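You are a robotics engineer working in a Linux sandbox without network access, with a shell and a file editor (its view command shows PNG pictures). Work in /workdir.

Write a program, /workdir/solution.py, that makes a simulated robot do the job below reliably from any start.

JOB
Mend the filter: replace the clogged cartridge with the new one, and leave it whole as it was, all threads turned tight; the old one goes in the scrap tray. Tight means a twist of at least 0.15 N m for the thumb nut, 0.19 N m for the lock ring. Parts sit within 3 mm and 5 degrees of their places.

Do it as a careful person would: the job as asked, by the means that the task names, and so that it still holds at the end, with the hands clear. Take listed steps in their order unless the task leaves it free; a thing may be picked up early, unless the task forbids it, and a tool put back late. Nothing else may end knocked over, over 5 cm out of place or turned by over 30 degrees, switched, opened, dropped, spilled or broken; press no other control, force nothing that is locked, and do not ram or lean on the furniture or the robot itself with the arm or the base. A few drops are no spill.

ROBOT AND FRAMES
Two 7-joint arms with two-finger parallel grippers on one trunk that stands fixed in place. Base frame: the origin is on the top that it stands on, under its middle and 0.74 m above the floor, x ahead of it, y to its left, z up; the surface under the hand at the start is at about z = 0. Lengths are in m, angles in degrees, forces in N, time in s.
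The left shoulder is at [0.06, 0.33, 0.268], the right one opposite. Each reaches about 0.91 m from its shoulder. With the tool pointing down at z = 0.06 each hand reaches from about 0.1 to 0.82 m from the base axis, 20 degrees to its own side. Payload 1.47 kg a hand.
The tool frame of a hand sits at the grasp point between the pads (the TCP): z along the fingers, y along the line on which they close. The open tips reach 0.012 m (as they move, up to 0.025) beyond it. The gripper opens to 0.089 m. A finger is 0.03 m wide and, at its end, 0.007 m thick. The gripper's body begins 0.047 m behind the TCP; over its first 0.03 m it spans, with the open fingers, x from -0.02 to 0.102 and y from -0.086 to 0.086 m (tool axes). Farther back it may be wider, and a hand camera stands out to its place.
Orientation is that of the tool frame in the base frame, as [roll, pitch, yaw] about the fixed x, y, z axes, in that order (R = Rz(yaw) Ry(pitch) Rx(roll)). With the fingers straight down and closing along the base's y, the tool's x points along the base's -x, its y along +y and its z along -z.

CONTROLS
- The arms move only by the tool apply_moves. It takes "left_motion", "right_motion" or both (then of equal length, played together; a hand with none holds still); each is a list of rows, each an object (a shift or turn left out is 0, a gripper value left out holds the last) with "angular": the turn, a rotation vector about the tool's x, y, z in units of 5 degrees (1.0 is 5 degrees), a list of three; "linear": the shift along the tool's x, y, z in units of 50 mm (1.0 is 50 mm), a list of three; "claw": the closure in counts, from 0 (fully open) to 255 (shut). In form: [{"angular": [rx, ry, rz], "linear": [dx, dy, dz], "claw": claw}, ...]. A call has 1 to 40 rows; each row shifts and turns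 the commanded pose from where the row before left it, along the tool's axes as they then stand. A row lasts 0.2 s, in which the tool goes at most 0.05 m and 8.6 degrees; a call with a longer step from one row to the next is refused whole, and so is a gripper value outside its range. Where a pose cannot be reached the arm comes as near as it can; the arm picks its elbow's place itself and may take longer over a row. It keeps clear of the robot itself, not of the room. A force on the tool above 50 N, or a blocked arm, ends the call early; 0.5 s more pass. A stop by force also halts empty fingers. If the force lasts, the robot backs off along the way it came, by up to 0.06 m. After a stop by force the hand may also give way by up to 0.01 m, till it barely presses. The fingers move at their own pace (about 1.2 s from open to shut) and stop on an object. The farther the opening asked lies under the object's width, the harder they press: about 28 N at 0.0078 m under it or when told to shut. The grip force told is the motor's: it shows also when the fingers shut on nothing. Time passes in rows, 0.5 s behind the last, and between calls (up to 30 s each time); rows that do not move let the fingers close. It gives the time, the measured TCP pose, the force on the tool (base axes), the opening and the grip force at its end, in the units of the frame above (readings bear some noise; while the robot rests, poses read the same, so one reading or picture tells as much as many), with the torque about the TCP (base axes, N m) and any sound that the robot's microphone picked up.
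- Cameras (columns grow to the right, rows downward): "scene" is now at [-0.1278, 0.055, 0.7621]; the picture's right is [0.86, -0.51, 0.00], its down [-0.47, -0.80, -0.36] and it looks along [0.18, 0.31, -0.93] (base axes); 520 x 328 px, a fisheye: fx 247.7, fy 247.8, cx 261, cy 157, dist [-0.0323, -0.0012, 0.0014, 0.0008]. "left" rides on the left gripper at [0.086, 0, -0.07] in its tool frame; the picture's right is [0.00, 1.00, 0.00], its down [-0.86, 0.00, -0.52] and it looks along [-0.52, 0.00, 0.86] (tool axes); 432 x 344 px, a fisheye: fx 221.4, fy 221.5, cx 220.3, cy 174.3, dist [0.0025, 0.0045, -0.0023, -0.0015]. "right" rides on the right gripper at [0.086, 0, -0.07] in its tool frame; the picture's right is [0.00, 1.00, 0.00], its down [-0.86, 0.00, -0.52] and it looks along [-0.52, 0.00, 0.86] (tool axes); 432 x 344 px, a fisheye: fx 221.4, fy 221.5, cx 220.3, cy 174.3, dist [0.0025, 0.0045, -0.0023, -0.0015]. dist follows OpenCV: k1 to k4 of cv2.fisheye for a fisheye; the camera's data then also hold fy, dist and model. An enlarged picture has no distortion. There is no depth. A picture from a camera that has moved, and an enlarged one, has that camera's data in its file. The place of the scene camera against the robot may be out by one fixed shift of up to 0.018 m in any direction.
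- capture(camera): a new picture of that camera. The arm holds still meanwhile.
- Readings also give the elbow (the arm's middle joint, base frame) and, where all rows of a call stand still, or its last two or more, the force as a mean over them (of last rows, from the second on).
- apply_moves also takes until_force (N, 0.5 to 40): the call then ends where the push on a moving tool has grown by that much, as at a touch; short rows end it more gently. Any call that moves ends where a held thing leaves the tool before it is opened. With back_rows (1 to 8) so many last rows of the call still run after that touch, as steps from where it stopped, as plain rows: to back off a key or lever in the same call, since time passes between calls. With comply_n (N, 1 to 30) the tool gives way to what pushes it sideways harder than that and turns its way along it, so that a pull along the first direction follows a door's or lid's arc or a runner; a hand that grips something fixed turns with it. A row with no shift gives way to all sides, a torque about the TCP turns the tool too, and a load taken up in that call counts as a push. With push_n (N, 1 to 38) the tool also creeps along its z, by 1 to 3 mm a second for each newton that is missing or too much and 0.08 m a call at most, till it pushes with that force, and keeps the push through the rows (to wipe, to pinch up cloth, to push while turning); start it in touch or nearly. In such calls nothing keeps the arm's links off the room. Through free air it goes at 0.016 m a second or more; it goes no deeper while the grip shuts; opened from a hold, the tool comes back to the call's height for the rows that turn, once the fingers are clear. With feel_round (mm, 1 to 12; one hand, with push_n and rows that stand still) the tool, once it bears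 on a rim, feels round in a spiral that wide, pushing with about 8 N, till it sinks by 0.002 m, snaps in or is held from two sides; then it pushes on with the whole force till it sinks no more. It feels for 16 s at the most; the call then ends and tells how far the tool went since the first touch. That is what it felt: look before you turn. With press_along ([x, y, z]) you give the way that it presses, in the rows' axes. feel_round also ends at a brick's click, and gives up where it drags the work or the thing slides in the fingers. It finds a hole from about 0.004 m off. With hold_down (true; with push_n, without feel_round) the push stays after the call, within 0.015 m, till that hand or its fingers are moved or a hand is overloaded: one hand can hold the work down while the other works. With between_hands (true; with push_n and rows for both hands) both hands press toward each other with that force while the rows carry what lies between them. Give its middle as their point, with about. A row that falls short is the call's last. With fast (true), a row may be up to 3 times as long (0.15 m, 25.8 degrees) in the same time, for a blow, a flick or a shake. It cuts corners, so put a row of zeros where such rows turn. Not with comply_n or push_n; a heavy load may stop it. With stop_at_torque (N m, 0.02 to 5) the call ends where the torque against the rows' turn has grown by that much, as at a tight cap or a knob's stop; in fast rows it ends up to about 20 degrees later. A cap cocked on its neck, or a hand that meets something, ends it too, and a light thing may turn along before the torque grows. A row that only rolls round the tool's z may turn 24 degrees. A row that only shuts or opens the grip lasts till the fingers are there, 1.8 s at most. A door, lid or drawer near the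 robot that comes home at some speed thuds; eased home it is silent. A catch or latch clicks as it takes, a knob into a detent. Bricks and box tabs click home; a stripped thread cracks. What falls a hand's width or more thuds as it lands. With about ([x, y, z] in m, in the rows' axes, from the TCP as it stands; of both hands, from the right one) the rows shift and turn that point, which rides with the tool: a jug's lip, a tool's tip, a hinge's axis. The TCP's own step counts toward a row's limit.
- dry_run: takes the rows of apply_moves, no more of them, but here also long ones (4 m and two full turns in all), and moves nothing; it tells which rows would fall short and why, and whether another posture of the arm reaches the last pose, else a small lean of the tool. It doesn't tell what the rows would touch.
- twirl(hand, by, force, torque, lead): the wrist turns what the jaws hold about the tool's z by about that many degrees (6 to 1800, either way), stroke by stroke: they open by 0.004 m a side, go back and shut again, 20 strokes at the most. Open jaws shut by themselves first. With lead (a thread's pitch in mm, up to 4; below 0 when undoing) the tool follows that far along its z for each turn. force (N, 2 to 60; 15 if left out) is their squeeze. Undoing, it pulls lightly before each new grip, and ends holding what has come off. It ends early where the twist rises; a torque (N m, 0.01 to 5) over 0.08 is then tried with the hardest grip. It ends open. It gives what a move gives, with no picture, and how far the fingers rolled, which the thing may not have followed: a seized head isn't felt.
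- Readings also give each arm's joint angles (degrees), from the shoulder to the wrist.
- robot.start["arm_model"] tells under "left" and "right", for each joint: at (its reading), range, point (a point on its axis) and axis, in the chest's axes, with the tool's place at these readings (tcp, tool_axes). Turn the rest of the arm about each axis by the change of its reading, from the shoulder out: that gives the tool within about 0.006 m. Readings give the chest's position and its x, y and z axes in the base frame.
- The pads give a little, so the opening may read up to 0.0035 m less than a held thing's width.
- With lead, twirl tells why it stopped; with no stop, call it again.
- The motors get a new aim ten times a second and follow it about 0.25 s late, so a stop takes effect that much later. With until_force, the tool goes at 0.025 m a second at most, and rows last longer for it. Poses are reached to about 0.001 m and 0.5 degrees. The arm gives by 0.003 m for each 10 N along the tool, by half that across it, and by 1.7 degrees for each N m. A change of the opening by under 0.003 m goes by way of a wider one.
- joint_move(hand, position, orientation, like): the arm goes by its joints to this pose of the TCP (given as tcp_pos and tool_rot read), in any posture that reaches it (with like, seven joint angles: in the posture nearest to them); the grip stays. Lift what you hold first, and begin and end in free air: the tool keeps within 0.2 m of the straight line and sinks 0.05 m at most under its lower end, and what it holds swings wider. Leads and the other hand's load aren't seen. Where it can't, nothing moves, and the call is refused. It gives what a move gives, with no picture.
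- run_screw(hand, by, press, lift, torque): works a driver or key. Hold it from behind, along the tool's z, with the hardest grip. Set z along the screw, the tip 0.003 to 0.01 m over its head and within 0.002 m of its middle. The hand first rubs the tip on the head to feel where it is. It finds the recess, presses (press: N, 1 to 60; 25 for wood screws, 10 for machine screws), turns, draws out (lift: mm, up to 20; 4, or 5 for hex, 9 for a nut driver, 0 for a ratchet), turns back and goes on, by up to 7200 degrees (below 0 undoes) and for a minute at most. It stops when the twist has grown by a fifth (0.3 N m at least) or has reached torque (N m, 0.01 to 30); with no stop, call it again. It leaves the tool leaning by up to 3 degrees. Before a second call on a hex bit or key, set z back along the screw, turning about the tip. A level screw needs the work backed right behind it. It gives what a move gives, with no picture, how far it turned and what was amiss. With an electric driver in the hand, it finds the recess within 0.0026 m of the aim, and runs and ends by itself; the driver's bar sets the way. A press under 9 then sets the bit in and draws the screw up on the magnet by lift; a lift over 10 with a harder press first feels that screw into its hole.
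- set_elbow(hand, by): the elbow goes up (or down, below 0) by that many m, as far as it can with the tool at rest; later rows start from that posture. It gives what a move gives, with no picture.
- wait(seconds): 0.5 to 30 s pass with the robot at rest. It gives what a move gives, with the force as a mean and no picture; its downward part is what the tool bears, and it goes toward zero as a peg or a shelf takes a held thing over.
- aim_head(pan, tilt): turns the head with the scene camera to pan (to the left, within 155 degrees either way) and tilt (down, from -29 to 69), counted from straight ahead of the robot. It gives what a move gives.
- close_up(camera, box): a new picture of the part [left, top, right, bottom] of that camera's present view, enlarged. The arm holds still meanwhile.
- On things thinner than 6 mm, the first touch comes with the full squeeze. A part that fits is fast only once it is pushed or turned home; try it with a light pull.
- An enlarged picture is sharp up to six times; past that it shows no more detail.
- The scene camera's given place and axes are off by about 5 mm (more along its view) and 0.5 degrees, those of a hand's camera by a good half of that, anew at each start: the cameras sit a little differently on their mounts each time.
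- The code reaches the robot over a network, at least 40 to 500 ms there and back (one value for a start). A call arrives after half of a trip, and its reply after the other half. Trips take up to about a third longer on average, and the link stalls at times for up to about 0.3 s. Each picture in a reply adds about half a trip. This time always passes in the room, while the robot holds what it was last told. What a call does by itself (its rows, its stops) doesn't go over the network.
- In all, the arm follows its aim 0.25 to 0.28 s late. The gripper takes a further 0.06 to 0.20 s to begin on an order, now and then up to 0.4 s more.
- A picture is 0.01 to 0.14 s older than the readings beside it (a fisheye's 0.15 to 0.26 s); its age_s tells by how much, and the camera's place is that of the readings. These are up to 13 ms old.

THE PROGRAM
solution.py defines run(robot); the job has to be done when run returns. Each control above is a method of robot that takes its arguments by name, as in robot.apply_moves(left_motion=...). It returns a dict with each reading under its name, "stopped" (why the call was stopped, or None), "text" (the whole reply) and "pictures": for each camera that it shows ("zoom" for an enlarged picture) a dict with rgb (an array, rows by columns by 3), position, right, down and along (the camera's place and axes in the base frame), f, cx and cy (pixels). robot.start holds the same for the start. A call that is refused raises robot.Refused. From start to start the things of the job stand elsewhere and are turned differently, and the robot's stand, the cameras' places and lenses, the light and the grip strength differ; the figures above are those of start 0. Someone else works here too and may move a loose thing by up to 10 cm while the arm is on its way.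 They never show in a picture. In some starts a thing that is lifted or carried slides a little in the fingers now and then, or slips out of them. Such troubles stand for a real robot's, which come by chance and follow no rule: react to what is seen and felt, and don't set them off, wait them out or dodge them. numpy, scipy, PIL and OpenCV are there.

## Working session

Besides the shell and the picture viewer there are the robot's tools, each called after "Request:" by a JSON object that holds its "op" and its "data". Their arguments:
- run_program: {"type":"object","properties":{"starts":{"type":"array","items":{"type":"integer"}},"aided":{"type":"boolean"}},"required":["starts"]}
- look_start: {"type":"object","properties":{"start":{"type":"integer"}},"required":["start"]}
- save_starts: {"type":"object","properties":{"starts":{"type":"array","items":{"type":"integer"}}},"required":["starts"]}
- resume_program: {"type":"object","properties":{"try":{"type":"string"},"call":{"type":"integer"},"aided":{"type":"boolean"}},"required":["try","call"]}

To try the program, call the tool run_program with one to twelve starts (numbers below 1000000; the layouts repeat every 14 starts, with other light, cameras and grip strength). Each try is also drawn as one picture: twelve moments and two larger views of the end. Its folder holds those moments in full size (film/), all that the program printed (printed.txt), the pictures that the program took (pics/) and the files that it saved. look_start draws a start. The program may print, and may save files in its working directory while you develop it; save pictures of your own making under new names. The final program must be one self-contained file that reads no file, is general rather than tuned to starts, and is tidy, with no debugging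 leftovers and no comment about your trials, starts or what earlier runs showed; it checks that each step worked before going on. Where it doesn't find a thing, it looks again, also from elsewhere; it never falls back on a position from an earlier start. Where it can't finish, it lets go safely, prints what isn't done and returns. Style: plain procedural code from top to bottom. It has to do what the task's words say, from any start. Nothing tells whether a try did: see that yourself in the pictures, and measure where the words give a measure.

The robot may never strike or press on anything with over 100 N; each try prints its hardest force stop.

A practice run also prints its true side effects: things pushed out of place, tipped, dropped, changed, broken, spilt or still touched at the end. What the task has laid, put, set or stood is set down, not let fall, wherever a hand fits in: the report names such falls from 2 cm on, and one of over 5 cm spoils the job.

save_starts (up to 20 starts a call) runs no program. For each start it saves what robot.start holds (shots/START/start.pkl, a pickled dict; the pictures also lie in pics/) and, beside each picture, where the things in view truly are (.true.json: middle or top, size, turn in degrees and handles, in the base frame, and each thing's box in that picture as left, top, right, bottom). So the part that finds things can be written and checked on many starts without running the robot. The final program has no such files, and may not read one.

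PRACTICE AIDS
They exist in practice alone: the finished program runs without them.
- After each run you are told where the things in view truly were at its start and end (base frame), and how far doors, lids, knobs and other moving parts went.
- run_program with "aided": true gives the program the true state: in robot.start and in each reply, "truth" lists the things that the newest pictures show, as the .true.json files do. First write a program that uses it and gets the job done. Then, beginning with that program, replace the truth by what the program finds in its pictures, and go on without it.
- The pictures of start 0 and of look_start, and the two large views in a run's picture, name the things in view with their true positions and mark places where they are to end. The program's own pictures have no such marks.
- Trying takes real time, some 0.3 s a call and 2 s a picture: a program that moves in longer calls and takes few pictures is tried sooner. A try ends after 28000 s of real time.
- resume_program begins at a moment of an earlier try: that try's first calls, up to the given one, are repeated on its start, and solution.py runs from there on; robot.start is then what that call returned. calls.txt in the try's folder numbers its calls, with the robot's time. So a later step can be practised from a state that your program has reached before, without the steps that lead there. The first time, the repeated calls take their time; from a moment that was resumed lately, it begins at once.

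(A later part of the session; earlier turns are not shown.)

```bash
cd /workdir && ls src dev && cat src/00_head.py src/10_geom.py src/20_pics.py
```

```text
dev:
col.py
data.py
e1.py
e10.py
e11.py
e12.py
e2.py
e3.py
e4.py
e5.py
e6.py
e7.py
e8.py
e9.py
ed.py
events.py
feas.py
last.py
lib0.py
mkresume.py
off.py
ortho.py
resume_head.py
shim.py
t_cal.py
t_cal2.py
t_drift.py
t_fit.py
t_grip.py
t_hand.py
t_lim.py
t_map.py
t_match.py
t_plan.py
t_reg.py
t_reg2.py
t_self.py
t_shape.py
t_shape2.py
t_survey.py
t_wide.py
tags.py
trace.py
track.py

src:
00_head.py
10_geom.py
20_pics.py
30_robot.py
40_plan.py
50_look.py
60_work.py
"""Replace the clogged cartridge of the air filter.

The lock ring is turned with a slanted grip from the side; the bowl, which carries the loose ring on its
flange, the thumb nut, the baffle disc and the cartridges are handled from above.
Lengths are in metres, angles in degrees, places in the base frame.
"""
from contextlib import suppress
from functools import cache

import cv2
import numpy as np
from scipy import ndimage
from scipy.optimize import least_squares
from scipy.spatial import cKDTree
from scipy.spatial.transform import Rotation

HANDS = ("left", "right")
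UP = np.array([0.0, 0.0, 1.0])

# The hand: its widest opening, the arm's give per newton, the pads' middle beyond the TCP, the camera's place,
# the joint angles within which the arm keeps its posture, and balls that enclose the hand.
WIDEST = 0.089
GIVE = np.array([0.00015, 0.00015, 0.0003])
PAD_MIDDLE = 0.012
HAND_CAMERA = np.array([0.086, 0.0, -0.07])
EASY_RANGE = np.array([160, 60, 160, 167, 160, 100, 161])
HAND_BALLS = np.array(
    [(0, side * y, z, radius) for side in (-1, 1)
     for y, z, radius in ((0.025, 0.005, 0.016), (0.045, -0.025, 0.018), (0.066, -0.06, 0.022), (0.02, -0.08, 0.035))]
    + [(0.092, 0, -0.084, 0.021), (0.055, 0, -0.11, 0.018), (-0.038, 0, -0.1, 0.025), (0, 0, -0.135, 0.053)])

# The leans that a grip from above may have, the lean from which a fallen part is tipped up,
# and how far a part may slide down in the fingers and still be held.
LEANS = (0, -15, -25, -35, 15, 30, 45)
TIP_LEAN = -30
SLIDE = 0.025

# The parts. Heights count from a part's foot, which lies at "seat" in the whole filter; "grip" is the TCP's height.
# In pictures a part is known by its "shape", cylinders (radius, from, to), and its "marks" (material, radius, from, to).
# "tilts" are the ways it can come to rest, each with how clearly its edges then show. An "even" part has no upside down.
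CARTRIDGE = {"width": 0.026, "radius": 0.013, "height": 0.044, "seat": 0.057, "grip": 0.04,
             "shape": ((0.0128, 0.003, 0.041), (0.0127, 0, 0.003), (0.0127, 0.041, 0.044), (0.0043, 0, 0.044)),
             "tilts": {0: 0.72, 90: 0.62}, "even": True}
PARTS = {
    "bowl": {"width": 0.042, "radius": 0.029, "height": 0.103, "seat": 0.052, "grip": 0.073,
             "shape": ((0.021, 0.015, 0.0735), (0.0047, 0.092, 0.0957), (0.003, 0.0957, 0.1018)), "dome": 0.0735,
             "marks": (("dark", 0.025, 0.003, 0.045), ("glass", 0.015, 0.06, 0.065), ("brass", 0.001, 0.093, 0.098)),
             "tilts": {0: 0.55, 96: 0.26}, "even": False},
    "thumb nut": {"width": 0.025, "radius": 0.013, "height": 0.015, "seat": 0.111, "grip": 0.0275,
                  "shape": ((0.012, 0.0046, 0.0146), (0.0067, 0, 0.0046), (0.0032, 0, 0.015)),
                  "marks": (("brass", 0.008, 0.009, 0.01),), "tilts": {0: 0.75, 90: 0.66, 180: 0.62}, "even": False},
    "baffle disc": {"width": 0.032, "radius": 0.016, "height": 0.01, "seat": 0.101, "grip": 0.026,
                    "shape": ((0.0155, 0, 0.01), (0.0045, 0, 0.01)),
                    "marks": (("red", 0.011, 0.005, 0.005),), "tilts": {0: 0.75, 90: 0.7}, "even": True},
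    "old cartridge": dict(CARTRIDGE, marks=(("brown", 0.007, 0.007, 0.037), ("dark", 0.009, 0.002, 0.042))),
    "new cartridge": dict(CARTRIDGE, marks=(("paper", 0.007, 0.007, 0.037), ("dark", 0.009, 0.002, 0.042))),
}
SEEN, SURE = 0.55, 0.8
ROD_TOP = 0.122
TRAY_FLOOR = 0.004
SCREW = np.array([0.03825, 0.0332, 0.0075])

# The threads: the TCP's height on the tight part, the thread's length in degrees, the twist to tighten with,
# the angle of the last firm turn after that twist is met, and the degrees per row while the part runs free.
THREADS = {
    "lock ring": {"width": 0.0565, "grip": 0.068, "pitch": 0.002, "length": 1080, "twist": 0.3, "nip": 12, "pace": 6},
    "thumb nut": {"width": 0.025, "grip": 0.1385, "pitch": 0.001, "length": 2160, "twist": 0.18, "nip": 45, "pace": 20},
}
RING_GRIP = THREADS["lock ring"]["grip"]
NUT_STROKE = 3 * 360 / 14

# The map of the bench.
CELL = 0.004
GRID = np.stack(np.meshgrid(np.arange(-0.3, 0.9, CELL), np.arange(-0.8, 0.8, CELL), indexing="ij"), -1)

# What the program knows at the moment: readings, aims, the map and the places of the things.
state = {}


class Setback(Exception):
    """A step went wrong in a way that another attempt may mend."""


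# ---------------------------------------------------------------- geometry

def turn_z(angle):
    return Rotation.from_euler("z", angle, degrees=True).as_matrix()


def tool_axes(heading, lean=0.0):
    """Fingers down, the camera's side toward heading; with a lean the fingers point toward heading too."""
    return Rotation.from_euler("yz", [-lean, heading], degrees=True).as_matrix() @ np.diag([1.0, -1.0, -1.0])


def tilted(tilt, yaw):
    return Rotation.from_euler("yz", [tilt, yaw], degrees=True).apply(UP)


def at_height(place, z):
    return np.array([place[0], place[1], z])


def apart(places, place):
    return np.linalg.norm(np.asarray(places)[..., :2] - np.asarray(place)[:2], axis=-1)


def bearing(vector):
    return np.degrees(np.arctan2(vector[1], vector[0]))


def wrap(angle):
    return (angle + 180.0) % 360.0 - 180.0


def unit(vectors):
    return vectors / (np.linalg.norm(vectors, axis=-1, keepdims=True) + 1e-12)


def circle(radius, z=0.0, count=12):
    angles = np.arange(count) * 2 * np.pi / count
    return np.stack([radius * np.cos(angles), radius * np.sin(angles), np.full(count, z)], -1)


def lattice(xs, ys, zs):
    return np.array([(x, y, z) for x in xs for y in ys for z in zs], float)


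# ---------------------------------------------------------------- pictures

def project(picture, points):
    offset = np.asarray(points, float) - picture["position"]
    x, y, z = offset @ picture["right"], offset @ picture["down"], offset @ picture["along"]
    if "dist" in picture:
        radius = np.hypot(x, y) + 1e-12
        angle = np.minimum(np.arctan2(radius, z), 1.4)
        scale = angle * np.polyval([*picture["dist"][::-1], 1.0], angle ** 2) / radius
    else:
        scale = 1.0 / np.maximum(z, 1e-6)
    return np.stack([picture["cx"] + picture["f"] * scale * x,
                     picture["cy"] + picture.get("fy", picture["f"]) * scale * y], -1)


def sample(image, pixels):
    count = pixels.size // 2
    table = np.resize(np.clip(pixels, -100, 2000).astype(np.float32), (count // 500 + 1, 500, 2))
    values = cv2.remap(image, table, None, cv2.INTER_LINEAR).reshape(-1, *image.shape[2:])
    return values[:count].reshape(pixels.shape[:-1] + image.shape[2:])


def log_colours(picture):
    """Red against green, blue against green and brightness, on a scale that ignores the light's strength."""
    logs = np.log(cv2.GaussianBlur(picture["rgb"].astype(np.float32), (0, 0), 0.7) + 6)
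    return np.dstack([logs[..., 0] - logs[..., 1], logs[..., 2] - logs[..., 1], logs.mean(2)])


def open_view(picture):
    """The pixels that show neither the lens's rim nor the camera's own open gripper."""
    rows, columns = np.indices(picture["rgb"].shape[:2])
    if "dist" not in picture:
        return np.ones(rows.shape, np.float32)
    u, v = (columns - picture["cx"]) / picture["f"], (rows - picture["cy"]) / picture["f"]
    free = np.hypot(u, v) < 1.0
    if picture["camera"] != "scene":
        free &= (v < 0.55) & ~((v > 0.15) & (abs(u) > 0.3) & (abs(u) < 0.42 + v))
    return free.astype(np.float32)


def learn_bench_colour(pictures):
    """Each camera's colour of the bench: the yellowest large surface in front of the robot."""
    front = lattice(np.arange(0.05, 0.4, 0.01), np.arange(-0.3, 0.3, 0.01), [0.0])
    for camera in {picture["camera"] for picture in pictures}:
        colours = []
        for picture in pictures:
            if picture["camera"] == camera:
                pixels = project(picture, front)
                colours.append(sample(log_colours(picture), pixels)[sample(open_view(picture), pixels) > 0.99])
        colours = np.vstack(colours)
        blueness = np.percentile(colours[:, 1], 20)
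        for _ in range(4):
            bench = np.median(colours[abs(colours[:, 1] - blueness) < 0.04], 0)
            blueness = bench[1]
        state["bench colour"][camera] = bench


def materials(picture):
    """For each material, how much each pixel looks like it, from 0 to 1."""
    if "materials" not in picture:
        red, blue, light = np.moveaxis(log_colours(picture) - state["bench colour"][picture["camera"]], -1, 0)

        def over(value, low, high):
            return np.clip((value - low) / (high - low), 0, 1)

        looks = {
            "bench": over(abs(red), 0.1, 0.06) * over(abs(blue), 0.08, 0.05) * over(light, -1.0, -0.7),
            "red": over(red, 0.25, 0.55) * over(blue, -0.15, 0.0),
            "blue": over(blue - red, 0.5, 0.8),
            "brass": over(blue, -0.15, -0.45) * over(red, 0.4, 0.3),
            "brown": over(blue, -0.05, -0.25) * over(red, 0.1, 0.25),
            "dark": over(light, -0.45, -0.85) * over(abs(red), 0.3, 0.2) * over(abs(blue - 0.12), 0.3, 0.2),
            "pale": over(abs(blue - 0.16), 0.13, 0.09) * over(abs(red), 0.2, 0.15) * over(light, -0.6, -0.3),
            "paper": over(abs(blue - 0.1), 0.25, 0.18) * over(abs(red), 0.2, 0.15) * over(light, -0.8, -0.5),
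            "glass": over(blue - red, 0.08, 0.16) * over(blue - red, 0.8, 0.65),
            "print": over(cv2.blur(abs(light - cv2.blur(light, (7, 7))), (17, 17)), 0.02, 0.05),
            "any": 1.0,
        }
        visible = open_view(picture)
        picture["materials"] = {name: (look * visible).astype(np.float32) for name, look in looks.items()}
    return picture["materials"]


def layer(pictures, z, cells=GRID):
    """For each material, the share of the pictures that show it at height z over each cell."""
    points = np.dstack([cells, np.full(cells.shape[:2], z)])
    sums = {}
    for picture in pictures:
        pixels = project(picture, points)
        for name, image in materials(picture).items():
            sums[name] = sums.get(name, 0) + sample(image, pixels)
    views = np.maximum(sums["any"], min(len(pictures), 3))
    return {name: total / views for name, total in sums.items()}


def spread(share, offsets):
    """The mean of a map over a pattern of offsets, around each cell."""
    steps = np.rint(np.asarray(offsets)[:, :2] / CELL).astype(int)
    pad = abs(steps).max()
    padded = np.pad(share, pad)
    rows, columns = share.shape
    return sum(padded[pad + i:pad + i + rows, pad + j:pad + j + columns] for i, j in steps) / len(steps)


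def peak(score, cells=GRID):
    index = np.unravel_index(np.argmax(score), score.shape)
    return float(score[index]), cells[index]


def best_turn(score_at, yaws, cells=GRID):
    """The best (score, place, yaw) of a pattern that may be turned."""
    return max(((*peak(score_at(turn_z(yaw).T), cells), yaw) for yaw in yaws), key=lambda found: found[0])


# ---------------------------------------------------------------- finding things from afar

def spot_filter(pictures):
    plate = spread(layer(pictures, 0.005)["blue"], circle(0.04, count=24))
    ring = spread(layer(pictures, 0.055)["dark"], circle(0.026))
    nut = spread(layer(pictures, 0.125)["brass"], circle(0.006))
    nipple = spread(layer(pictures, 0.148)["brass"], circle(0.003))
    return peak((plate * ring * nut * nipple) ** 0.25)


def spot_tray(pictures, cells=GRID):
    red = layer(pictures, 0.025, cells)["red"]
    inside = lattice(np.linspace(-0.058, 0.058, 9), np.linspace(-0.043, 0.043, 7), [0])
    outside = np.vstack([lattice([-0.08, 0.08], np.linspace(-0.04, 0.04, 5), [0]),
                         lattice(np.linspace(-0.06, 0.06, 7), [-0.065, 0.065], [0])])
    return best_turn(lambda turn: spread(red, inside @ turn) - spread(red, outside @ turn), range(0, 180, 6), cells)


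def cartridge_score(pictures, cells=GRID):
    top = layer(pictures, 0.044, cells)
    side = layer(pictures, 0.012, cells)["pale"]
    return spread(top["dark"], circle(0.006)) * (1 - spread(top["dark"], circle(0.022))) ** 4 \
        * np.sqrt(spread(side, circle(0.004)) * spread(top["bench"], circle(0.026)))


def spot_leaflets(pictures):
    """The printed cards that stand on the bench: the middle of each one's front edge and the way it leans."""
    heights = (0.03, 0.09, 0.15, 0.21)
    levels = [layer(pictures, z) for z in heights]
    cards = [level["print"] * (0.5 + 0.5 * level["pale"]) - level["bench"] for level in levels]
    ground = layer(pictures, 0.0)["bench"]
    across = np.linspace(-0.19, 0.19, 9)
    left = np.ones(ground.shape, np.float32)

    def score_at(turn):
        card = sum(spread(share, lattice([z / 2], across, [0]) @ turn) for share, z in zip(cards, heights))
        edge = spread(ground, lattice([-0.012], across, [0]) @ turn) - spread(ground, lattice([0.012], across, [0]) @ turn)
        return (card / len(heights) + edge) / 2 * left

    found = []
    for _ in range(2):
        score, place, yaw = best_turn(score_at, range(0, 360, 4))
        found.append((score, place, yaw))
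        left = left * (np.linalg.norm(GRID - place, axis=-1) > 0.3)
    return found


# ---------------------------------------------------------------- measuring things from near by

def square(place, reach, step):
    ticks = np.arange(-reach, reach + step / 2, step)
    return np.stack(np.meshgrid(ticks, ticks, [0.0], indexing="ij"), -1)[:, :, 0] + place


@cache
def edge_model(name, angle):
    """The edge points that a part shows at an angle to its axis (from its middle, x facing the camera), and their directions."""
    part, points, directions = PARTS[name], [], []
    view = Rotation.from_euler("y", angle, degrees=True).as_matrix()
    for radius, low, high in part["shape"]:
        for z in (low, high):
            axes = view if z == part.get("dome") else np.eye(3)
            rim = circle(radius, count=int(300 * radius ** 0.5)) @ axes.T
            rim = rim[rim[:, 2] >= 0]
            points.append(rim + z * UP)
            directions.append(np.cross(axes[:, 2], rim) / radius)
        points.append(lattice([radius ** 2 / 0.2], [-radius, radius], np.arange(low + 0.001, high, 0.002)))
        directions.append(0 * points[-1] + UP)
    points, middle = np.vstack(points), part["height"] / 2 * UP
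    rays = points + unit(middle + 0.15 * view[:, 2] - points) * np.geomspace(0.001, 0.06, 10)[:, None, None]
    hidden = np.any([(apart(rays, [0, 0]) < radius - 0.0002) & (rays[..., 2] > low) & (rays[..., 2] < high)
                     for radius, low, high in part["shape"]], (0, 1))
    return points[~hidden] - middle, np.vstack(directions)[~hidden]


def edge_field(picture, blur):
    """For each pixel, the direction across the edge there (as a doubled angle) times its strength from 0 to 1."""
    colours = cv2.GaussianBlur(log_colours(picture), (0, 0), blur) * np.float32([1, 1, 0.7]) * blur
    slope = cv2.Sobel(colours, -1, 1, 0) + 1j * cv2.Sobel(colours, -1, 0, 1)
    strength = np.linalg.norm(slope, axis=2) + 1e-6
    field = (slope ** 2).sum(2) / strength / (strength + 0.25) * open_view(picture)
    return np.dstack([field.real, field.imag]).astype(np.float32)


def facing(picture, poses):
    """For poses (middle, axis) of a part: its axes with x toward the camera, and the camera's angle from its axis."""
    sight = unit(picture["position"] - poses[:, :3])
    across = unit(np.cross(poses[:, 3:], sight))
    angle = np.degrees(np.arccos(np.clip((sight * poses[:, 3:]).sum(1), -1, 1)))
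    return np.stack([np.cross(across, poses[:, 3:]), across, poses[:, 3:]], 1), angle


def colour_match(picture, name, poses):
    """How well the marks of a part in each of the poses show, from 0 to 1; the first mark has to."""
    axes, shares = facing(picture, poses)[0], []
    for material, radius, low, high in PARTS[name]["marks"]:
        pairs = lattice([0], [-radius, radius], np.arange(low, high + 0.001, 0.005) - PARTS[name]["height"] / 2)
        looks = sample(materials(picture)[material], project(picture, poses[:, None, :3] + pairs @ axes))
        shares.append(looks.reshape(len(poses), 2, -1).mean(1).max(1))
    return shares[0] * np.mean(shares, 0)


def edge_match(picture, field, name, poses):
    """How well the edges of a part in each of the poses lie on those of the picture."""
    axes, angles = facing(picture, poses)
    angles, scores = np.rint(angles / 4) * 4, np.zeros(len(poses))
    for angle in np.unique(angles):
        (points, directions), some = edge_model(name, angle), angles == angle
        pixels, ahead = (project(picture, poses[some, None, :3] + (points + step * directions) @ axes[some]) for step in (0, 0.0002))
        agreement = -(sample(field, pixels) @ [1, -1j] * (unit(ahead - pixels) @ [1, 1j]) ** 2).real
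        scores[some] = agreement.mean(1)
    return scores


def polish(picture, name, poses, step):
    """The score and the pose that explain the picture best, from a grid of poses that is made finer and finer."""
    scale = picture["f"] / np.median(np.linalg.norm(poses[:, :3] - picture["position"], axis=1))
    while True:
        field = edge_field(picture, max(0.7, 0.6 * step * scale, 0.0003 * scale))
        scores = edge_match(picture, field, name, poses) * np.minimum(0.25 + 1.5 * colour_match(picture, name, poses), 1)
        poses = poses[np.argsort(-scores)[:40]]
        if step * scale < 0.7:
            return scores.max(), poses[0]
        step /= 2
        swing = np.degrees(step / max(0.013, PARTS[name]["height"] / 2))
        finer = [np.c_[poses[:, :3] + shift, poses[:, 3:] @ turn_z(yaw)]
                 for shift in lattice([-step, 0, step], [-step, 0, step], [0]) for yaw in (-swing, 0, swing)]
        poses = np.unique(np.vstack(finer).round(7), axis=0)


def middle_height(name, axis):
    """How high the middle of a resting part is above its support."""
    return (PARTS[name]["width"] * np.hypot(*axis[:2]) + PARTS[name]["height"] * abs(axis[2])) / 2


def fit(picture, name, feet, step):
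    """The best (score, foot, axis) of a part that rests at one of the places; a plain sight of it scores about 1."""
    found, feet = [], feet.reshape(-1, 3)
    for tilt, usual in PARTS[name]["tilts"].items():
        axes = [tilted(tilt, yaw) for yaw in range(0, 360 if tilt % 180 else 1, 15)]
        lift = middle_height(name, axes[0]) * UP
        poses = np.vstack([np.c_[feet + lift, np.tile(axis, (len(feet), 1))] for axis in axes])
        score, best = polish(picture, name, poses[np.argsort(-colour_match(picture, name, poses))[:8000]], step)
        found.append((score / usual, best[:3] - lift, best[3:]))
    return max(found, key=lambda each: each[0])


def measure(view, name, guess):
    """The (score, foot, axis) of a part near the guess, from an enlarged picture."""
    height = PARTS[name]["height"]
    picture = look_closely(view, guess + 0.45 * height * UP, 0.02 + height / 2)
    return fit(picture, name, square(guess, max(0.01, height / 7), 0.001), 0.001)


def spot_screws(picture):
    """Where the screws of the filter's plate appear: light heads with a dark socket."""
    step = 0.00025
    points = square(at_height(state["filter"], SCREW[2]), 0.065, step)
    light = sample(np.log(picture["rgb"][..., 0].astype(np.float32) + 10), project(picture, points))
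    radius = np.linalg.norm(square(0, 0.005, step), axis=-1)
    socket, head, plate = (cv2.filter2D(light, -1, kernel / kernel.sum()) for kernel in (
        1.0 * (radius < 0.0013), np.exp(-((radius - 0.0028) / 0.0005) ** 2), np.exp(-((radius - 0.0045) / 0.0004) ** 2)))
    weight = np.maximum(np.minimum(head - socket, 2 * (head - plate)) - 0.8, 0)
    blobs, count = ndimage.label(weight)
    return [np.average(points[blobs == blob], 0, weight[blobs == blob]) for blob in range(1, count + 1)]


def fit_screws(pictures):
    """The filter's axis and the camera's shift on its mount, from views of the screws from several sides."""
    sights = [(picture, screw) for picture in pictures for screw in spot_screws(picture)
              if abs(np.hypot(*(screw - state["filter"])[:2]) - np.hypot(*SCREW[:2])) < 0.015]
    if len(sights) < 2 * len(pictures):
        return None

    def misses(unknown):
        screws = at_height(unknown / 1000, 0) + lattice([-1, 1], [-1, 1], [1]) * SCREW @ turn_z(unknown[2]).T
        gaps = []
        for picture, seen in sights:
            offsets = project(picture, screws - picture["tool"] @ unknown[3:] / 1000) - project(picture, seen)
            gaps.append(offsets[np.argmin(np.linalg.norm(offsets, axis=1))])
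        return np.r_[np.ravel(gaps), unknown[3:] / 10]

    fit = min((least_squares(misses, [*state["filter"][:2] * 1000, yaw, 0, 0, 0], loss="soft_l1") for yaw in range(0, 180, 30)),
              key=lambda result: result.cost)
    if np.percentile(abs(fit.fun), 75) > 2:
        return None
    return at_height(fit.x / 1000, 0), fit.x[3:] / 1000
```

```bash
cd /workdir && cat src/30_robot.py src/40_plan.py
```

```text
# ---------------------------------------------------------------- readings and plain moves

def call(control, **arguments):
    reply = getattr(state["robot"], control)(**arguments)
    state["readings"].update(reply)
    return reply


def reading(hand, name):
    return np.array(state["readings"][f"{hand}_{name}"], float)


def pose(hand):
    return reading(hand, "tcp_pos"), Rotation.from_euler("xyz", reading(hand, "tool_rot"), degrees=True).as_matrix()


def anchor(hand, share=1.0):
    """Draw the program's idea of the commanded pose toward the measured one, less the arm's give."""
    place, axes = pose(hand)
    place = place - axes @ (GIVE * (reading(hand, "ft_force") @ axes))
    aim, aim_axes = state["aim"].get(hand, (place, axes))
    swing = Rotation.from_matrix(aim_axes.T @ axes).as_rotvec()
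    state["aim"][hand] = aim + share * (place - aim), aim_axes @ Rotation.from_rotvec(share * swing).as_matrix()


def play(hand, rows, **options):
    for first in range(0, len(rows), 40):
        reply = call("apply_moves", **{f"{hand}_motion": rows[first:first + 40]}, **options)
        if reply["stopped"]:
            break
    return reply


def rows_through(hand, poses, step, turn):
    place, axes = state["aim"][hand]
    rows = []
    for goal, goal_axes in poses:
        swing = Rotation.from_matrix(axes.T @ goal_axes).as_rotvec(degrees=True).round(6)
        count = int(max(np.linalg.norm(goal - place) / step, np.linalg.norm(swing) / turn)) + 1
        for _ in range(count):
            rows.append({"linear": ((goal - place) @ axes / count / 0.05).tolist(), "angular": (swing / count / 5).tolist()})
            axes = axes @ Rotation.from_rotvec(swing / count, degrees=True).as_matrix()
        place = goal
    return rows


def move(hand, poses, step=0.025, turn=8.0, **options):
    """Go in straight lines through the poses; gives the reason if the move was stopped."""
    reply = play(hand, rows_through(hand, poses, step, turn), **options)
    state["aim"][hand] = poses[-1]
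    stopped = reply["stopped"] or ("out of reach" if "out of reach" in reply["text"] else None)
    anchor(hand, 1.0 if stopped else 0.55)
    return stopped


def in_reach(hand, poses):
    return "fall short" not in call("dry_run", **{f"{hand}_motion": rows_through(hand, poses, 0.2, 30)})["text"]


def move_to(hand, place, axes, **options):
    return move(hand, [(place, axes)], **options)


def move_to_height(hand, z, **options):
    place, axes = state["aim"][hand]
    return move_to(hand, at_height(place, z), axes, **options)


def settle(hand, place, axes, **options):
    """Go to a pose and correct until the readings agree with it."""
    stopped = move_to(hand, place, axes, **options)
    for _ in range(4):
        error = pose(hand)[0] - place
        if stopped or (np.hypot(*error[:2]) < 0.0005 and abs(error[2]) < 0.001):
            break
        stopped = move_to(hand, place, axes)
    return stopped


def set_opening(hand, width):
    play(hand, [{"claw": int(round(np.clip(1 - width / WIDEST, 0, 1) * 255))}])


def holds(hand, width):
    return abs(reading(hand, "gripper_width") - width) < 0.0025 and reading(hand, "gripper_force") > 8


def labelled(picture, camera):
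    picture = dict(picture, camera=camera)
    for name in ("position", "right", "down", "along"):
        picture[name] = np.array(picture[name], float)
    if camera in HANDS:
        picture["tool"] = pose(camera)[1]
        picture["position"] += picture["tool"] @ state["camera shift"][camera]
    return picture


def look(camera):
    return labelled(call("capture", camera=camera)["pictures"][camera], camera)


def look_closely(view, point, radius):
    """An enlarged picture of the ball around a point, from where the view was just taken."""
    middle = project(view, point)
    half = view["f"] * radius / np.linalg.norm(point - view["position"])
    size = np.array(view["rgb"].shape[1::-1])
    low = np.clip(middle - half, 0, size - 40)
    box = [int(edge) for edge in (*low, *np.clip(middle + half, low + 40, size))]
    return labelled(call("close_up", camera=view["camera"], box=box)["pictures"]["zoom"], view["camera"])


# ---------------------------------------------------------------- the arms and the room around them

def other_than(hand):
    return HANDS[1 - HANDS.index(hand)]


def shoulder(hand):
    return state["arms"][hand]["point"][0] + state["chest"]


def arm_frames(hand, posture):
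    """The tool's place and axes, and a point on each joint's axis with its direction."""
    arm = state["arms"][hand]
    turns = Rotation.from_rotvec(arm["axis"] * (posture - arm["at"])[:, None], degrees=True).as_matrix()
    rotation, shift, points, directions = np.eye(3), state["chest"], [], []
    for point, axis, turn in zip(arm["point"], arm["axis"], turns):
        points.append(rotation @ point + shift)
        directions.append(rotation @ axis)
        shift = shift + rotation @ (point - turn @ point)
        rotation = rotation @ turn
    return rotation @ arm["tcp"] + shift, rotation @ arm["tool_axes"].T, np.array(points), np.array(directions)


def solve(hand, place, axes, posture):
    """The posture near the given one that puts the tool at a pose, or None."""
    limits = state["arms"][hand]["range"]
    for _ in range(25):
        now, now_axes, points, directions = arm_frames(hand, posture)
        error = np.r_[place - now, 0.3 * Rotation.from_matrix(axes @ now_axes.T).as_rotvec()]
        if np.linalg.norm(error) < 0.0005:
            return posture
        jacobian = np.hstack([np.cross(directions, now - points), 0.3 * directions]).T
        change = np.degrees(jacobian.T @ np.linalg.solve(jacobian @ jacobian.T + 1e-4 * np.eye(6), error))
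        posture = np.clip(posture + change * min(1, 23 / abs(change).max()), limits[:, 0] + 4, limits[:, 1] - 4)
    return None


def natural_posture(hand, place, axes, bend=1):
    """The posture with the elbow up, the arm turned toward the wrist and the wrist bent to the given side."""
    seed = np.array([state["arms"][hand]["axis"][0, 2] * bearing(place - 0.25 * axes[:, 2] - shoulder(hand)), -15, 0, 150, 0, 0, 0])
    _, straight, _, directions = arm_frames(hand, seed)
    wrist = np.array([np.cross(directions[5], directions[4]), directions[5], directions[4]])
    angles = Rotation.from_matrix(wrist @ axes @ straight.T @ wrist.T).as_euler("ZYZ", degrees=True)
    seed[4:] = wrap(angles * [1, bend, np.sign(directions[4] @ directions[6])] + (bend < 0) * np.array([180, 0, 180]))
    return solve(hand, place, axes, seed)


def arm_balls(hand, posture):
    """Balls that enclose the hand and the arm, as rows of x, y, z and radius."""
    place, axes, points, directions = arm_frames(hand, posture)
    bones = [points[1], points[3], points[5], place - 0.25 * axes[:, 2], place - 0.18 * axes[:, 2]]
    arm = np.vstack([np.linspace(start, end, 6)[1:] for start, end in zip(bones, bones[1:])]
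                    + [points[5] + np.outer([-0.04, 0.04], directions[5])])
    return np.vstack([np.c_[place + HAND_BALLS[:, :3] @ axes.T, HAND_BALLS[:, 3]], np.c_[arm, np.full(len(arm), 0.06)]])


def clearance(hand, posture, obstacles, loaded=False):
    if posture is None:
        return -1.0
    balls = arm_balls(hand, posture)
    if loaded and state["held"]:
        place, axes, _, _ = arm_frames(hand, posture)
        rim = place + axes @ state["hold"] + circle(PARTS[state["held"]]["radius"] - 0.008, 0.01 - SLIDE)
        balls = np.vstack([balls, np.c_[rim, np.full(len(rim), 0.01)]])
    return (obstacles.query(balls[:, :3], distance_upper_bound=0.2)[0] - balls[:, 3]).min()


def post(place, radius, top):
    return at_height(place, 0) + np.vstack([circle(radius, z) for z in np.arange(top, 0, -0.01)] + [[0, 0, top]])


def obstacles_for(hand, target=None):
    """Points on all that a hand has to keep clear of, but for what stands at its target."""
    other = other_than(hand)
    balls = arm_balls(other, reading(other, "joint angles"))
    points = [state["room"], post(shoulder(other), 0.065, 0.35), shoulder(other) + circle(0.13, count=24),
              *(balls[:, :3] + balls[:, 3:] * way for way in np.vstack([np.eye(3), -np.eye(3)]))]
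    if "filter" in state:
        place, yaw = state["tray"]
        rim = np.vstack([lattice([-0.063, 0.063], np.linspace(-0.048, 0.048, 11), [0.015, 0.035]),
                         lattice(np.linspace(-0.063, 0.063, 13), [-0.048, 0.048], [0.015, 0.035])])
        points.append(at_height(place, 0) + rim @ turn_z(yaw).T)
        posts = [(state["filter"], 0.045, 0.035), (state["filter"], 0.003, ROD_TOP)]
        posts += [(foot, PARTS[name]["radius"], foot[2] + PARTS[name]["height"])
                  for name, foot in state["places"].items() if name != state["held"]]
        points += [post(*shape) for shape in posts if target is None or apart(shape[0], target) > 0.01]
    return cKDTree(np.vstack(points))


def map_room(pictures):
    """The free part of the bench, and points on the walls, the cards, the clutter and the camera's mast."""
    free = ndimage.binary_opening(layer(pictures, 0.0)["bench"] > 0.5, iterations=2)
    patches = ndimage.label(free)[0]
    state["free"] = free = patches == np.argmax(np.bincount(patches[free]))
    corners = cv2.boxPoints(cv2.minAreaRect(GRID[free].astype(np.float32)))
    edges = [np.linspace(start, end, 70) for start, end in zip(corners, np.roll(corners, 1, 0))]
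    walled = sorted(edges, key=lambda edge: np.linalg.norm(edge, axis=1).min())[1:]
    points = [np.c_[edge, np.full(len(edge), z)] for edge in walled for z in np.arange(0, 0.8, 0.025)]
    for score, place, yaw in spot_leaflets(pictures):
        if score > 0.6:
            card = lattice([0], np.linspace(-0.22, 0.22, 30), np.linspace(0, 0.27, 20))
            lean = np.outer(card[:, 2], [0.5, 0, 0])
            points.append(at_height(place, 0) + np.vstack([card + lean, card + [0.2, 0, 0] - lean / 2]) @ turn_z(yaw).T)
    clutter = GRID[::3, ::3][~ndimage.binary_dilation(free, iterations=2)[::3, ::3]]
    for place, radius in ((state["tray"][0], 0.11), (state["filter"], 0.08), (state["places"]["new cartridge"], 0.03)):
        clutter = clutter[np.linalg.norm(clutter - place[:2], axis=1) > radius]
    state["room"] = np.vstack([state["room"], *points, np.c_[clutter, np.full(len(clutter), 0.035)]])


def mast():
    pole = np.vstack([np.linspace([0, 0, 0], [0, 0, 0.1], 5), np.linspace([0, 0, 0.1], [-0.13, 0, 0.75], 30)])
    plate = lattice(np.linspace(-0.1, 0.075, 12), np.linspace(-0.026, 0.026, 4), [0.085, 0.1])
    return np.vstack([plate, post([0, 0], 0.045, 0.04), *(pole + offset for offset in circle(0.018, count=4))])


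def room_on_way(hand, first, last, obstacles):
    """The least clearance on a move by the joints, less a margin where the tool strays from the straight line."""
    postures = np.linspace(first, last, 21)
    places = np.array([arm_frames(hand, posture)[0] for posture in postures])
    strays = np.linalg.norm(places - np.linspace(places[0], places[-1], len(places)), axis=1)
    return min(clearance(hand, posture, obstacles, loaded=True) - 0.4 * stray for posture, stray in zip(postures, strays))


def fallen(name):
    return state["axes"][name][2] < 0.9


def grip_pose(name, foot, heading, lean, height=None):
    """The pose that puts the pads' middle over a part's foot, with the fingertips just clear of its support."""
    axes = tool_axes(heading, lean)
    if height is None:
        height = PAD_MIDDLE + middle_height(name, state["axes"][name]) if fallen(name) else PARTS[name]["grip"]
    least = 0.0018 + abs(axes[2]) @ [0.015, 0, PAD_MIDDLE]
    return foot + max(height - PAD_MIDDLE, least) * UP - PAD_MIDDLE * axes[:, 2], axes


def hover_pose(name, foot, heading, lean=0):
    return grip_pose(name, foot, heading, lean, max(PARTS[name]["height"], PARTS[name]["width"] * fallen(name)) + 0.05)


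def heading_of(hand):
    return bearing(pose(hand)[1][:, 1]) + 90


def plan_heading(hand, name, foot, lean=0, prefer=None, step=15, margin=0.0):
    """The heading with which a hand has most room to come down on a part's place and sees it, or None."""
    obstacles = obstacles_for(hand, foot)
    prefer = heading_of(hand) if prefer is None else prefer
    choices = []
    for change in wrap(np.arange(0, 360, step)):
        place, axes = grip_pose(name, foot, prefer + change, lean)
        above = natural_posture(hand, place + 0.1 * UP, axes)
        if above is not None and abs(above[6]) < 135 and abs(above[4]) < 40 + max(lean, 0):
            room = min(clearance(hand, solve(hand, place + rise * UP, axes, above), obstacles) for rise in (0, 0.03, 0.06, 0.1, 0.2))
            camera = hover_pose(name, foot, prefer + change, lean)[0] + axes @ HAND_CAMERA
            hidden = obstacles.query(np.linspace(foot, camera, 15)[3:])[0].min() < 0.012
            if room > margin:
                choices.append((min(room, 0.03) - 0.02 * hidden - abs(change) * 3e-5 - abs(above[4]) * 3e-4, prefer + change))
    return max(choices)[1] if choices else None


def plan_grip(hand, name, goal):
    """The heading and the lean to take a part with: if possible so that it can be tipped up or brought to the goal."""
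    part, foot, axis = PARTS[name], state["places"][name], state["axes"][name]
    lying = abs(axis[2]) < 0.5
    along = bearing(axis) if lying else None
    step = 15 if not lying else 90 if part["height"] < WIDEST else 180
    ways = [(lean, step, 0.0) for lean in LEANS[:4] if goal is not None and plan_heading(hand, name, goal, lean) is not None]
    if fallen(name) and name != "old cartridge":
        ways = [(TIP_LEAN, 15 if not lying else 180 if part["even"] else 360, 0.003)]
    for lean, step, margin in ways + [(lean, step, margin) for margin in (0.0, -0.006, -0.012) for lean in LEANS]:
        heading = plan_heading(hand, name, foot, lean, along, step, margin)
        if heading is not None:
            return heading, lean
    raise Setback(f"the hand has no room for the {name}")


def axis_pose(heading, lean, z, back=0.0):
    """A pose for a grip on the filter's axis, or so far back from it."""
    axes = tool_axes(heading, lean)
    return at_height(state["filter"] - 0.006 * axes[:, 2] - back * turn_z(heading)[:, 0], z), axes


def ring_entry(heading, lean):
    return [axis_pose(heading, lean, z, back) for z, back in ((0.19, 0.065), (0.14, 0.06), (0.09, 0.055), (RING_GRIP, 0))]


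def follow(hand, posture, poses, obstacles):
    """The postures along a path, as far as the arm goes smoothly, with room to spare and not tightly folded."""
    postures = []
    for place, axes in poses:
        before, posture = posture, solve(hand, place, axes, posture)
        if clearance(hand, posture, obstacles) < 0.015 or abs(posture - before).max() > 25 or (abs(posture) > EASY_RANGE).any():
            break
        postures.append(posture)
    return postures


def plan_ring_strokes(hand):
    """Ways to turn the ring, the best first: lean, wrist bend, middle heading and the stroke to each side of it."""
    obstacles = obstacles_for(hand, state["filter"])
    plans = []
    for lean, bend in ((55, 1), (55, -1), (65, 1), (65, -1)):
        for middle in range(-180, 180, 5):
            entry = ring_entry(middle, lean)
            first = natural_posture(hand, *entry[0], bend)
            postures = [] if first is None else follow(hand, first, entry, obstacles)
            if len(postures) < len(entry):
                continue
            sides = [follow(hand, postures[-1], [axis_pose(middle + way * angle, lean, RING_GRIP) for angle in range(5, 46, 5)],
                            obstacles) for way in (-1, 1)]
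            count = min(map(len, sides))
            if count > 1:
                sweep = np.array(sides[0][:count][::-1] + postures[-1:] + sides[1][:count])
                plans.append((5 * count - abs(np.diff(sweep, axis=0)).max() - lean / 5, lean, bend, middle, 5 * count))
    return [plan[1:] for plan in sorted(plans, reverse=True)]


def plan_spot(hand, name, lean):
    """A free place on the bench for a part, well apart from all else and in easy reach."""
    room = ndimage.distance_transform_edt(state["free"]) * CELL
    things = [(state["tray"][0], 0.085), (state["filter"], 0.06)]
    for place, radius in things + [(foot, 0.04) for other, foot in state["places"].items() if other != name]:
        room = np.minimum(room, apart(GRID, place) - radius)
    reach = apart(GRID, shoulder(hand))
    score = np.minimum(room, 0.07) - 0.1 * apart(GRID, state["filter"])
    score[(room < 0.015 + PARTS[name]["radius"]) | (reach < 0.25) | (reach > 0.55)] = -1
    score[(apart(GRID, [0, 0]) < 0.16) | (apart(GRID, shoulder(other_than(hand))) < 0.27)] = -1
    while score.max() > -1:
        spot = at_height(peak(score)[1], 0)
        if all(plan_heading(hand, name, spot, each) is not None for each in {0, lean, TIP_LEAN * fallen(name)}):
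            return spot
        score[apart(GRID, spot) < 0.03] = -1
    raise Setback(f"there is no free place for the {name}")
```

```bash
cd /workdir && cat src/50_look.py
```

```text
# ---------------------------------------------------------------- getting about and looking around

def check(stopped, doing):
    """After a move: notice a part that has slipped out, and a stop."""
    name = state["held"]
    if name and not holds(state["hand"], state["width"]):
        state.update(held=None, lost=name)
        state["places"][name] = at_height(pose(state["hand"])[0], 0)
        set_opening(state["hand"], state["width"] + 0.018)
        raise Setback(f"the {name} slipped out of the fingers")
    if stopped:
        raise Setback(f"stopped while {doing}: {stopped}")


def travel(hand, place, axes, bend=1):
    """Go to a pose through free air, as high as the things on the way demand."""
    obstacles = obstacles_for(hand)
    start, start_axes = state["aim"][hand]
    first, ways = reading(hand, "joint angles"), []
    for z in max(start[2], place[2], 0.13) + np.arange(0, 0.25, 0.02):
        risen = solve(hand, at_height(start, z), start_axes, first)
        first, last = first if risen is None else risen, natural_posture(hand, at_height(place, z), axes, bend)
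        if last is not None:
            ways.append((min(room_on_way(hand, first, last, obstacles), 0.015) - 0.02 * z, z, last))
    for _, z, posture in sorted(ways, key=lambda way: -way[0])[:6]:
        if z > state["aim"][hand][0][2] + 0.003:
            stopped = move_to_height(hand, z)
            check(stopped != "out of reach" and stopped, "rising")
        try:
            reply = call("joint_move", hand=hand, position=at_height(place, z).tolist(), like=posture.tolist(),
                         orientation=Rotation.from_matrix(axes).as_euler("xyz", degrees=True).tolist())
        except state["robot"].Refused:
            continue
        anchor(hand)
        check(reply["stopped"], "travelling")
        if z > place[2] + 0.003:
            check(move_to(hand, place, axes), "coming down")
        return
    raise Setback("the arm finds no way to its goal")


def park(hand):
    side = np.sign(shoulder(hand)[1])
    travel(hand, np.array([0.28, 0.3 * side, 0.35]), tool_axes(-110 * side))


def view_from(hand, place, heading):
    """A list with the picture from a pose; empty if the pose cannot be had."""
    try:
        travel(hand, np.array(place), tool_axes(heading))
    except Setback:
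        return []
    if not state["held"]:
        set_opening(hand, WIDEST)
    return [look(hand)]


def head_view(pan):
    call("aim_head", pan=float(pan), tilt=62)
    return [look("scene")]


def tour(z):
    """Pictures of the whole bench from both hands and the head."""
    pictures = view_from("left", [0.28, 0.3, z], 140)
    pictures += view_from("right", [0.27, -0.08, z], 170) + view_from("right", [0.27, -0.08, z], 45) + head_view(-45)
    pictures += view_from("right", [0.28, -0.3, z], 110) + head_view(0) + view_from("left", [0.28, 0.3, z], -110)
    return pictures + view_from("left", [0.27, 0.08, z], -170) + view_from("left", [0.27, 0.08, z], -45) + head_view(45)


def survey(pictures):
    """Find the filter, the tray and the new cartridge, map the bench and choose the hand for the work."""
    for z in (0.35, 0.42):
        pictures = pictures + tour(z)
        learn_bench_colour(pictures)
        bench = ndimage.uniform_filter(layer(pictures, 0.0)["bench"], 21) > 0.3
        filter_score, filter_place = spot_filter(pictures)
        tray_score, *tray = spot_tray(pictures)
        spare_score, spare = peak(cartridge_score(pictures) * bench * (apart(GRID, filter_place) > 0.05))
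        if filter_score > 0.15 and tray_score > 0.25 and spare_score > 0.15:
            break
    if filter_score < 0.1 or tray_score < 0.15:
        raise RuntimeError("the filter or the scrap tray cannot be seen")
    state["filter"], state["tray"] = at_height(filter_place, 0), tray
    state["places"] = {name: seat(name) for name in PARTS}
    state["places"]["new cartridge"] = at_height(spare, 0)
    map_room(pictures)
    hand, idle = sorted(HANDS, key=lambda each: apart([filter_place, tray[0], spare], shoulder(each)).max())
    if apart(pose(idle)[0], state["filter"]) < 0.25:
        park(idle)
    state["hand"] = hand


def seat(name):
    return at_height(state["filter"], PARTS[name]["seat"] + (thread_rise(name) if name in THREADS else 0))


def thread_rise(name):
    return np.clip(state["undone"][name], 0, THREADS[name]["length"]) / 360 * THREADS[name]["pitch"]


def in_filter(name):
    return name != state["held"] and state["places"][name][2] > 0.04


def in_tray(places):
    middle, yaw = state["tray"]
    return (abs((places[..., :2] - middle) @ turn_z(yaw)[:2, :2]) < [0.058, 0.043]).all(-1)


def set_axis(axis):
    state["filter"] = at_height(axis, 0)
    state["places"].update({name: seat(name) for name in PARTS if in_filter(name)})


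def outward_at(hand, place):
    return bearing(place - shoulder(hand))


def find_axis(hand):
    """Views of the plate's screws from three sides give the filter's axis and the camera's true place."""
    pictures = []
    for aside in np.array([-120, 0, 120]) + np.random.uniform(-20, 20):
        travel(hand, at_height(state["filter"], 0.215), tool_axes(outward_at(hand, state["filter"]) + aside))
        call("wait", seconds=0.5)
        pictures.append(look_closely(look(hand), at_height(state["filter"], 0.02), 0.07))
    found = fit_screws(pictures)
    if found is None:
        raise Setback("the filter's screws cannot be made out")
    set_axis(found[0])
    state["camera shift"][hand] += found[1]


def inspect(hand, name, guess):
    """The part's foot and axis, if the hand's camera shows it near the guess."""
    call("wait", seconds=0.5)
    score, *seen = measure(look(hand), name, guess)
    return seen if score > SEEN else None


def refine_axis(hand):
    """The bare nut, seen from two opposite sides, lies midway between the two measures."""
    seen = []
    for aside in (90, -90):
        travel(hand, *hover_pose("thumb nut", seat("thumb nut"), outward_at(hand, state["filter"]) + aside))
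        nut = inspect(hand, "thumb nut", seat("thumb nut"))
        if nut is None:
            raise Setback("the thumb nut is not to be seen on the rod")
        seen.append(nut[0])
    set_axis(np.mean(seen, 0))
    state["camera shift"][hand] += (seen[0] - seen[1]) / 2 @ pose(hand)[1]


def candidates(view, name):
    """The measures of a part at its seat, if it was last seen there, and at the likeliest places in a view."""
    if apart(state["places"][name], state["filter"]) < 0.03:
        yield measure(view, name, seat(name))[0], seat(name), UP
    bench = ndimage.binary_fill_holes(ndimage.binary_dilation(state["free"], iterations=10))
    bench &= apart(GRID, view["position"]) < 0.33
    for other, foot in state["places"].items():
        bench &= (other == name) | (apart(GRID, foot) > 0.02)
    feet = np.c_[GRID[bench], TRAY_FLOOR * in_tray(GRID[bench])]
    for _ in range(3):
        score, foot, _ = fit(view, name, feet, CELL)
        if score < 0.35:
            return
        yield measure(view, name, foot)
        feet = feet[apart(feet, foot) > 0.025]


def search(hand, name):
    """Look for a part from high above, first near its last place and then all over the bench."""
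    last, best = state["places"][name], (SEEN, None, None)
    views = [(last, 0), (last, 110), (last, -110), (state["filter"], 60), (state["filter"], -60)]
    for place, aside in views + [(np.array([0.2, y, 0]), aside) for y in (-0.1, 0.1, 0.5) for aside in (-70, 70)]:
        for view in view_from(hand, at_height(place, 0.3), outward_at(hand, place) + aside):
            best = max([best, *candidates(view, name)], key=lambda found: found[0])
        if best[0] > SURE or (best[0] > SEEN and aside < 0):
            state["places"][name], state["axes"][name], state["lost"] = *best[1:], None
            return
    raise Setback(f"the {name} cannot be found")


def find_tray(hand):
    """Look for the tray anew, since it may have been moved."""
    place = at_height(state["tray"][0], 0)
    cells = square(place, 0.24, CELL)[..., :2]
    pictures = []
    for aside in (-50, 50):
        pictures += view_from(hand, at_height((place + state["filter"]) / 2, 0.32), bearing(place - state["filter"]) + aside)
    score, *tray = spot_tray(pictures + head_view(bearing(place)), cells)
    if score < 0.3:
        raise Setback("the scrap tray is not to be seen")
    state["tray"] = tray
```

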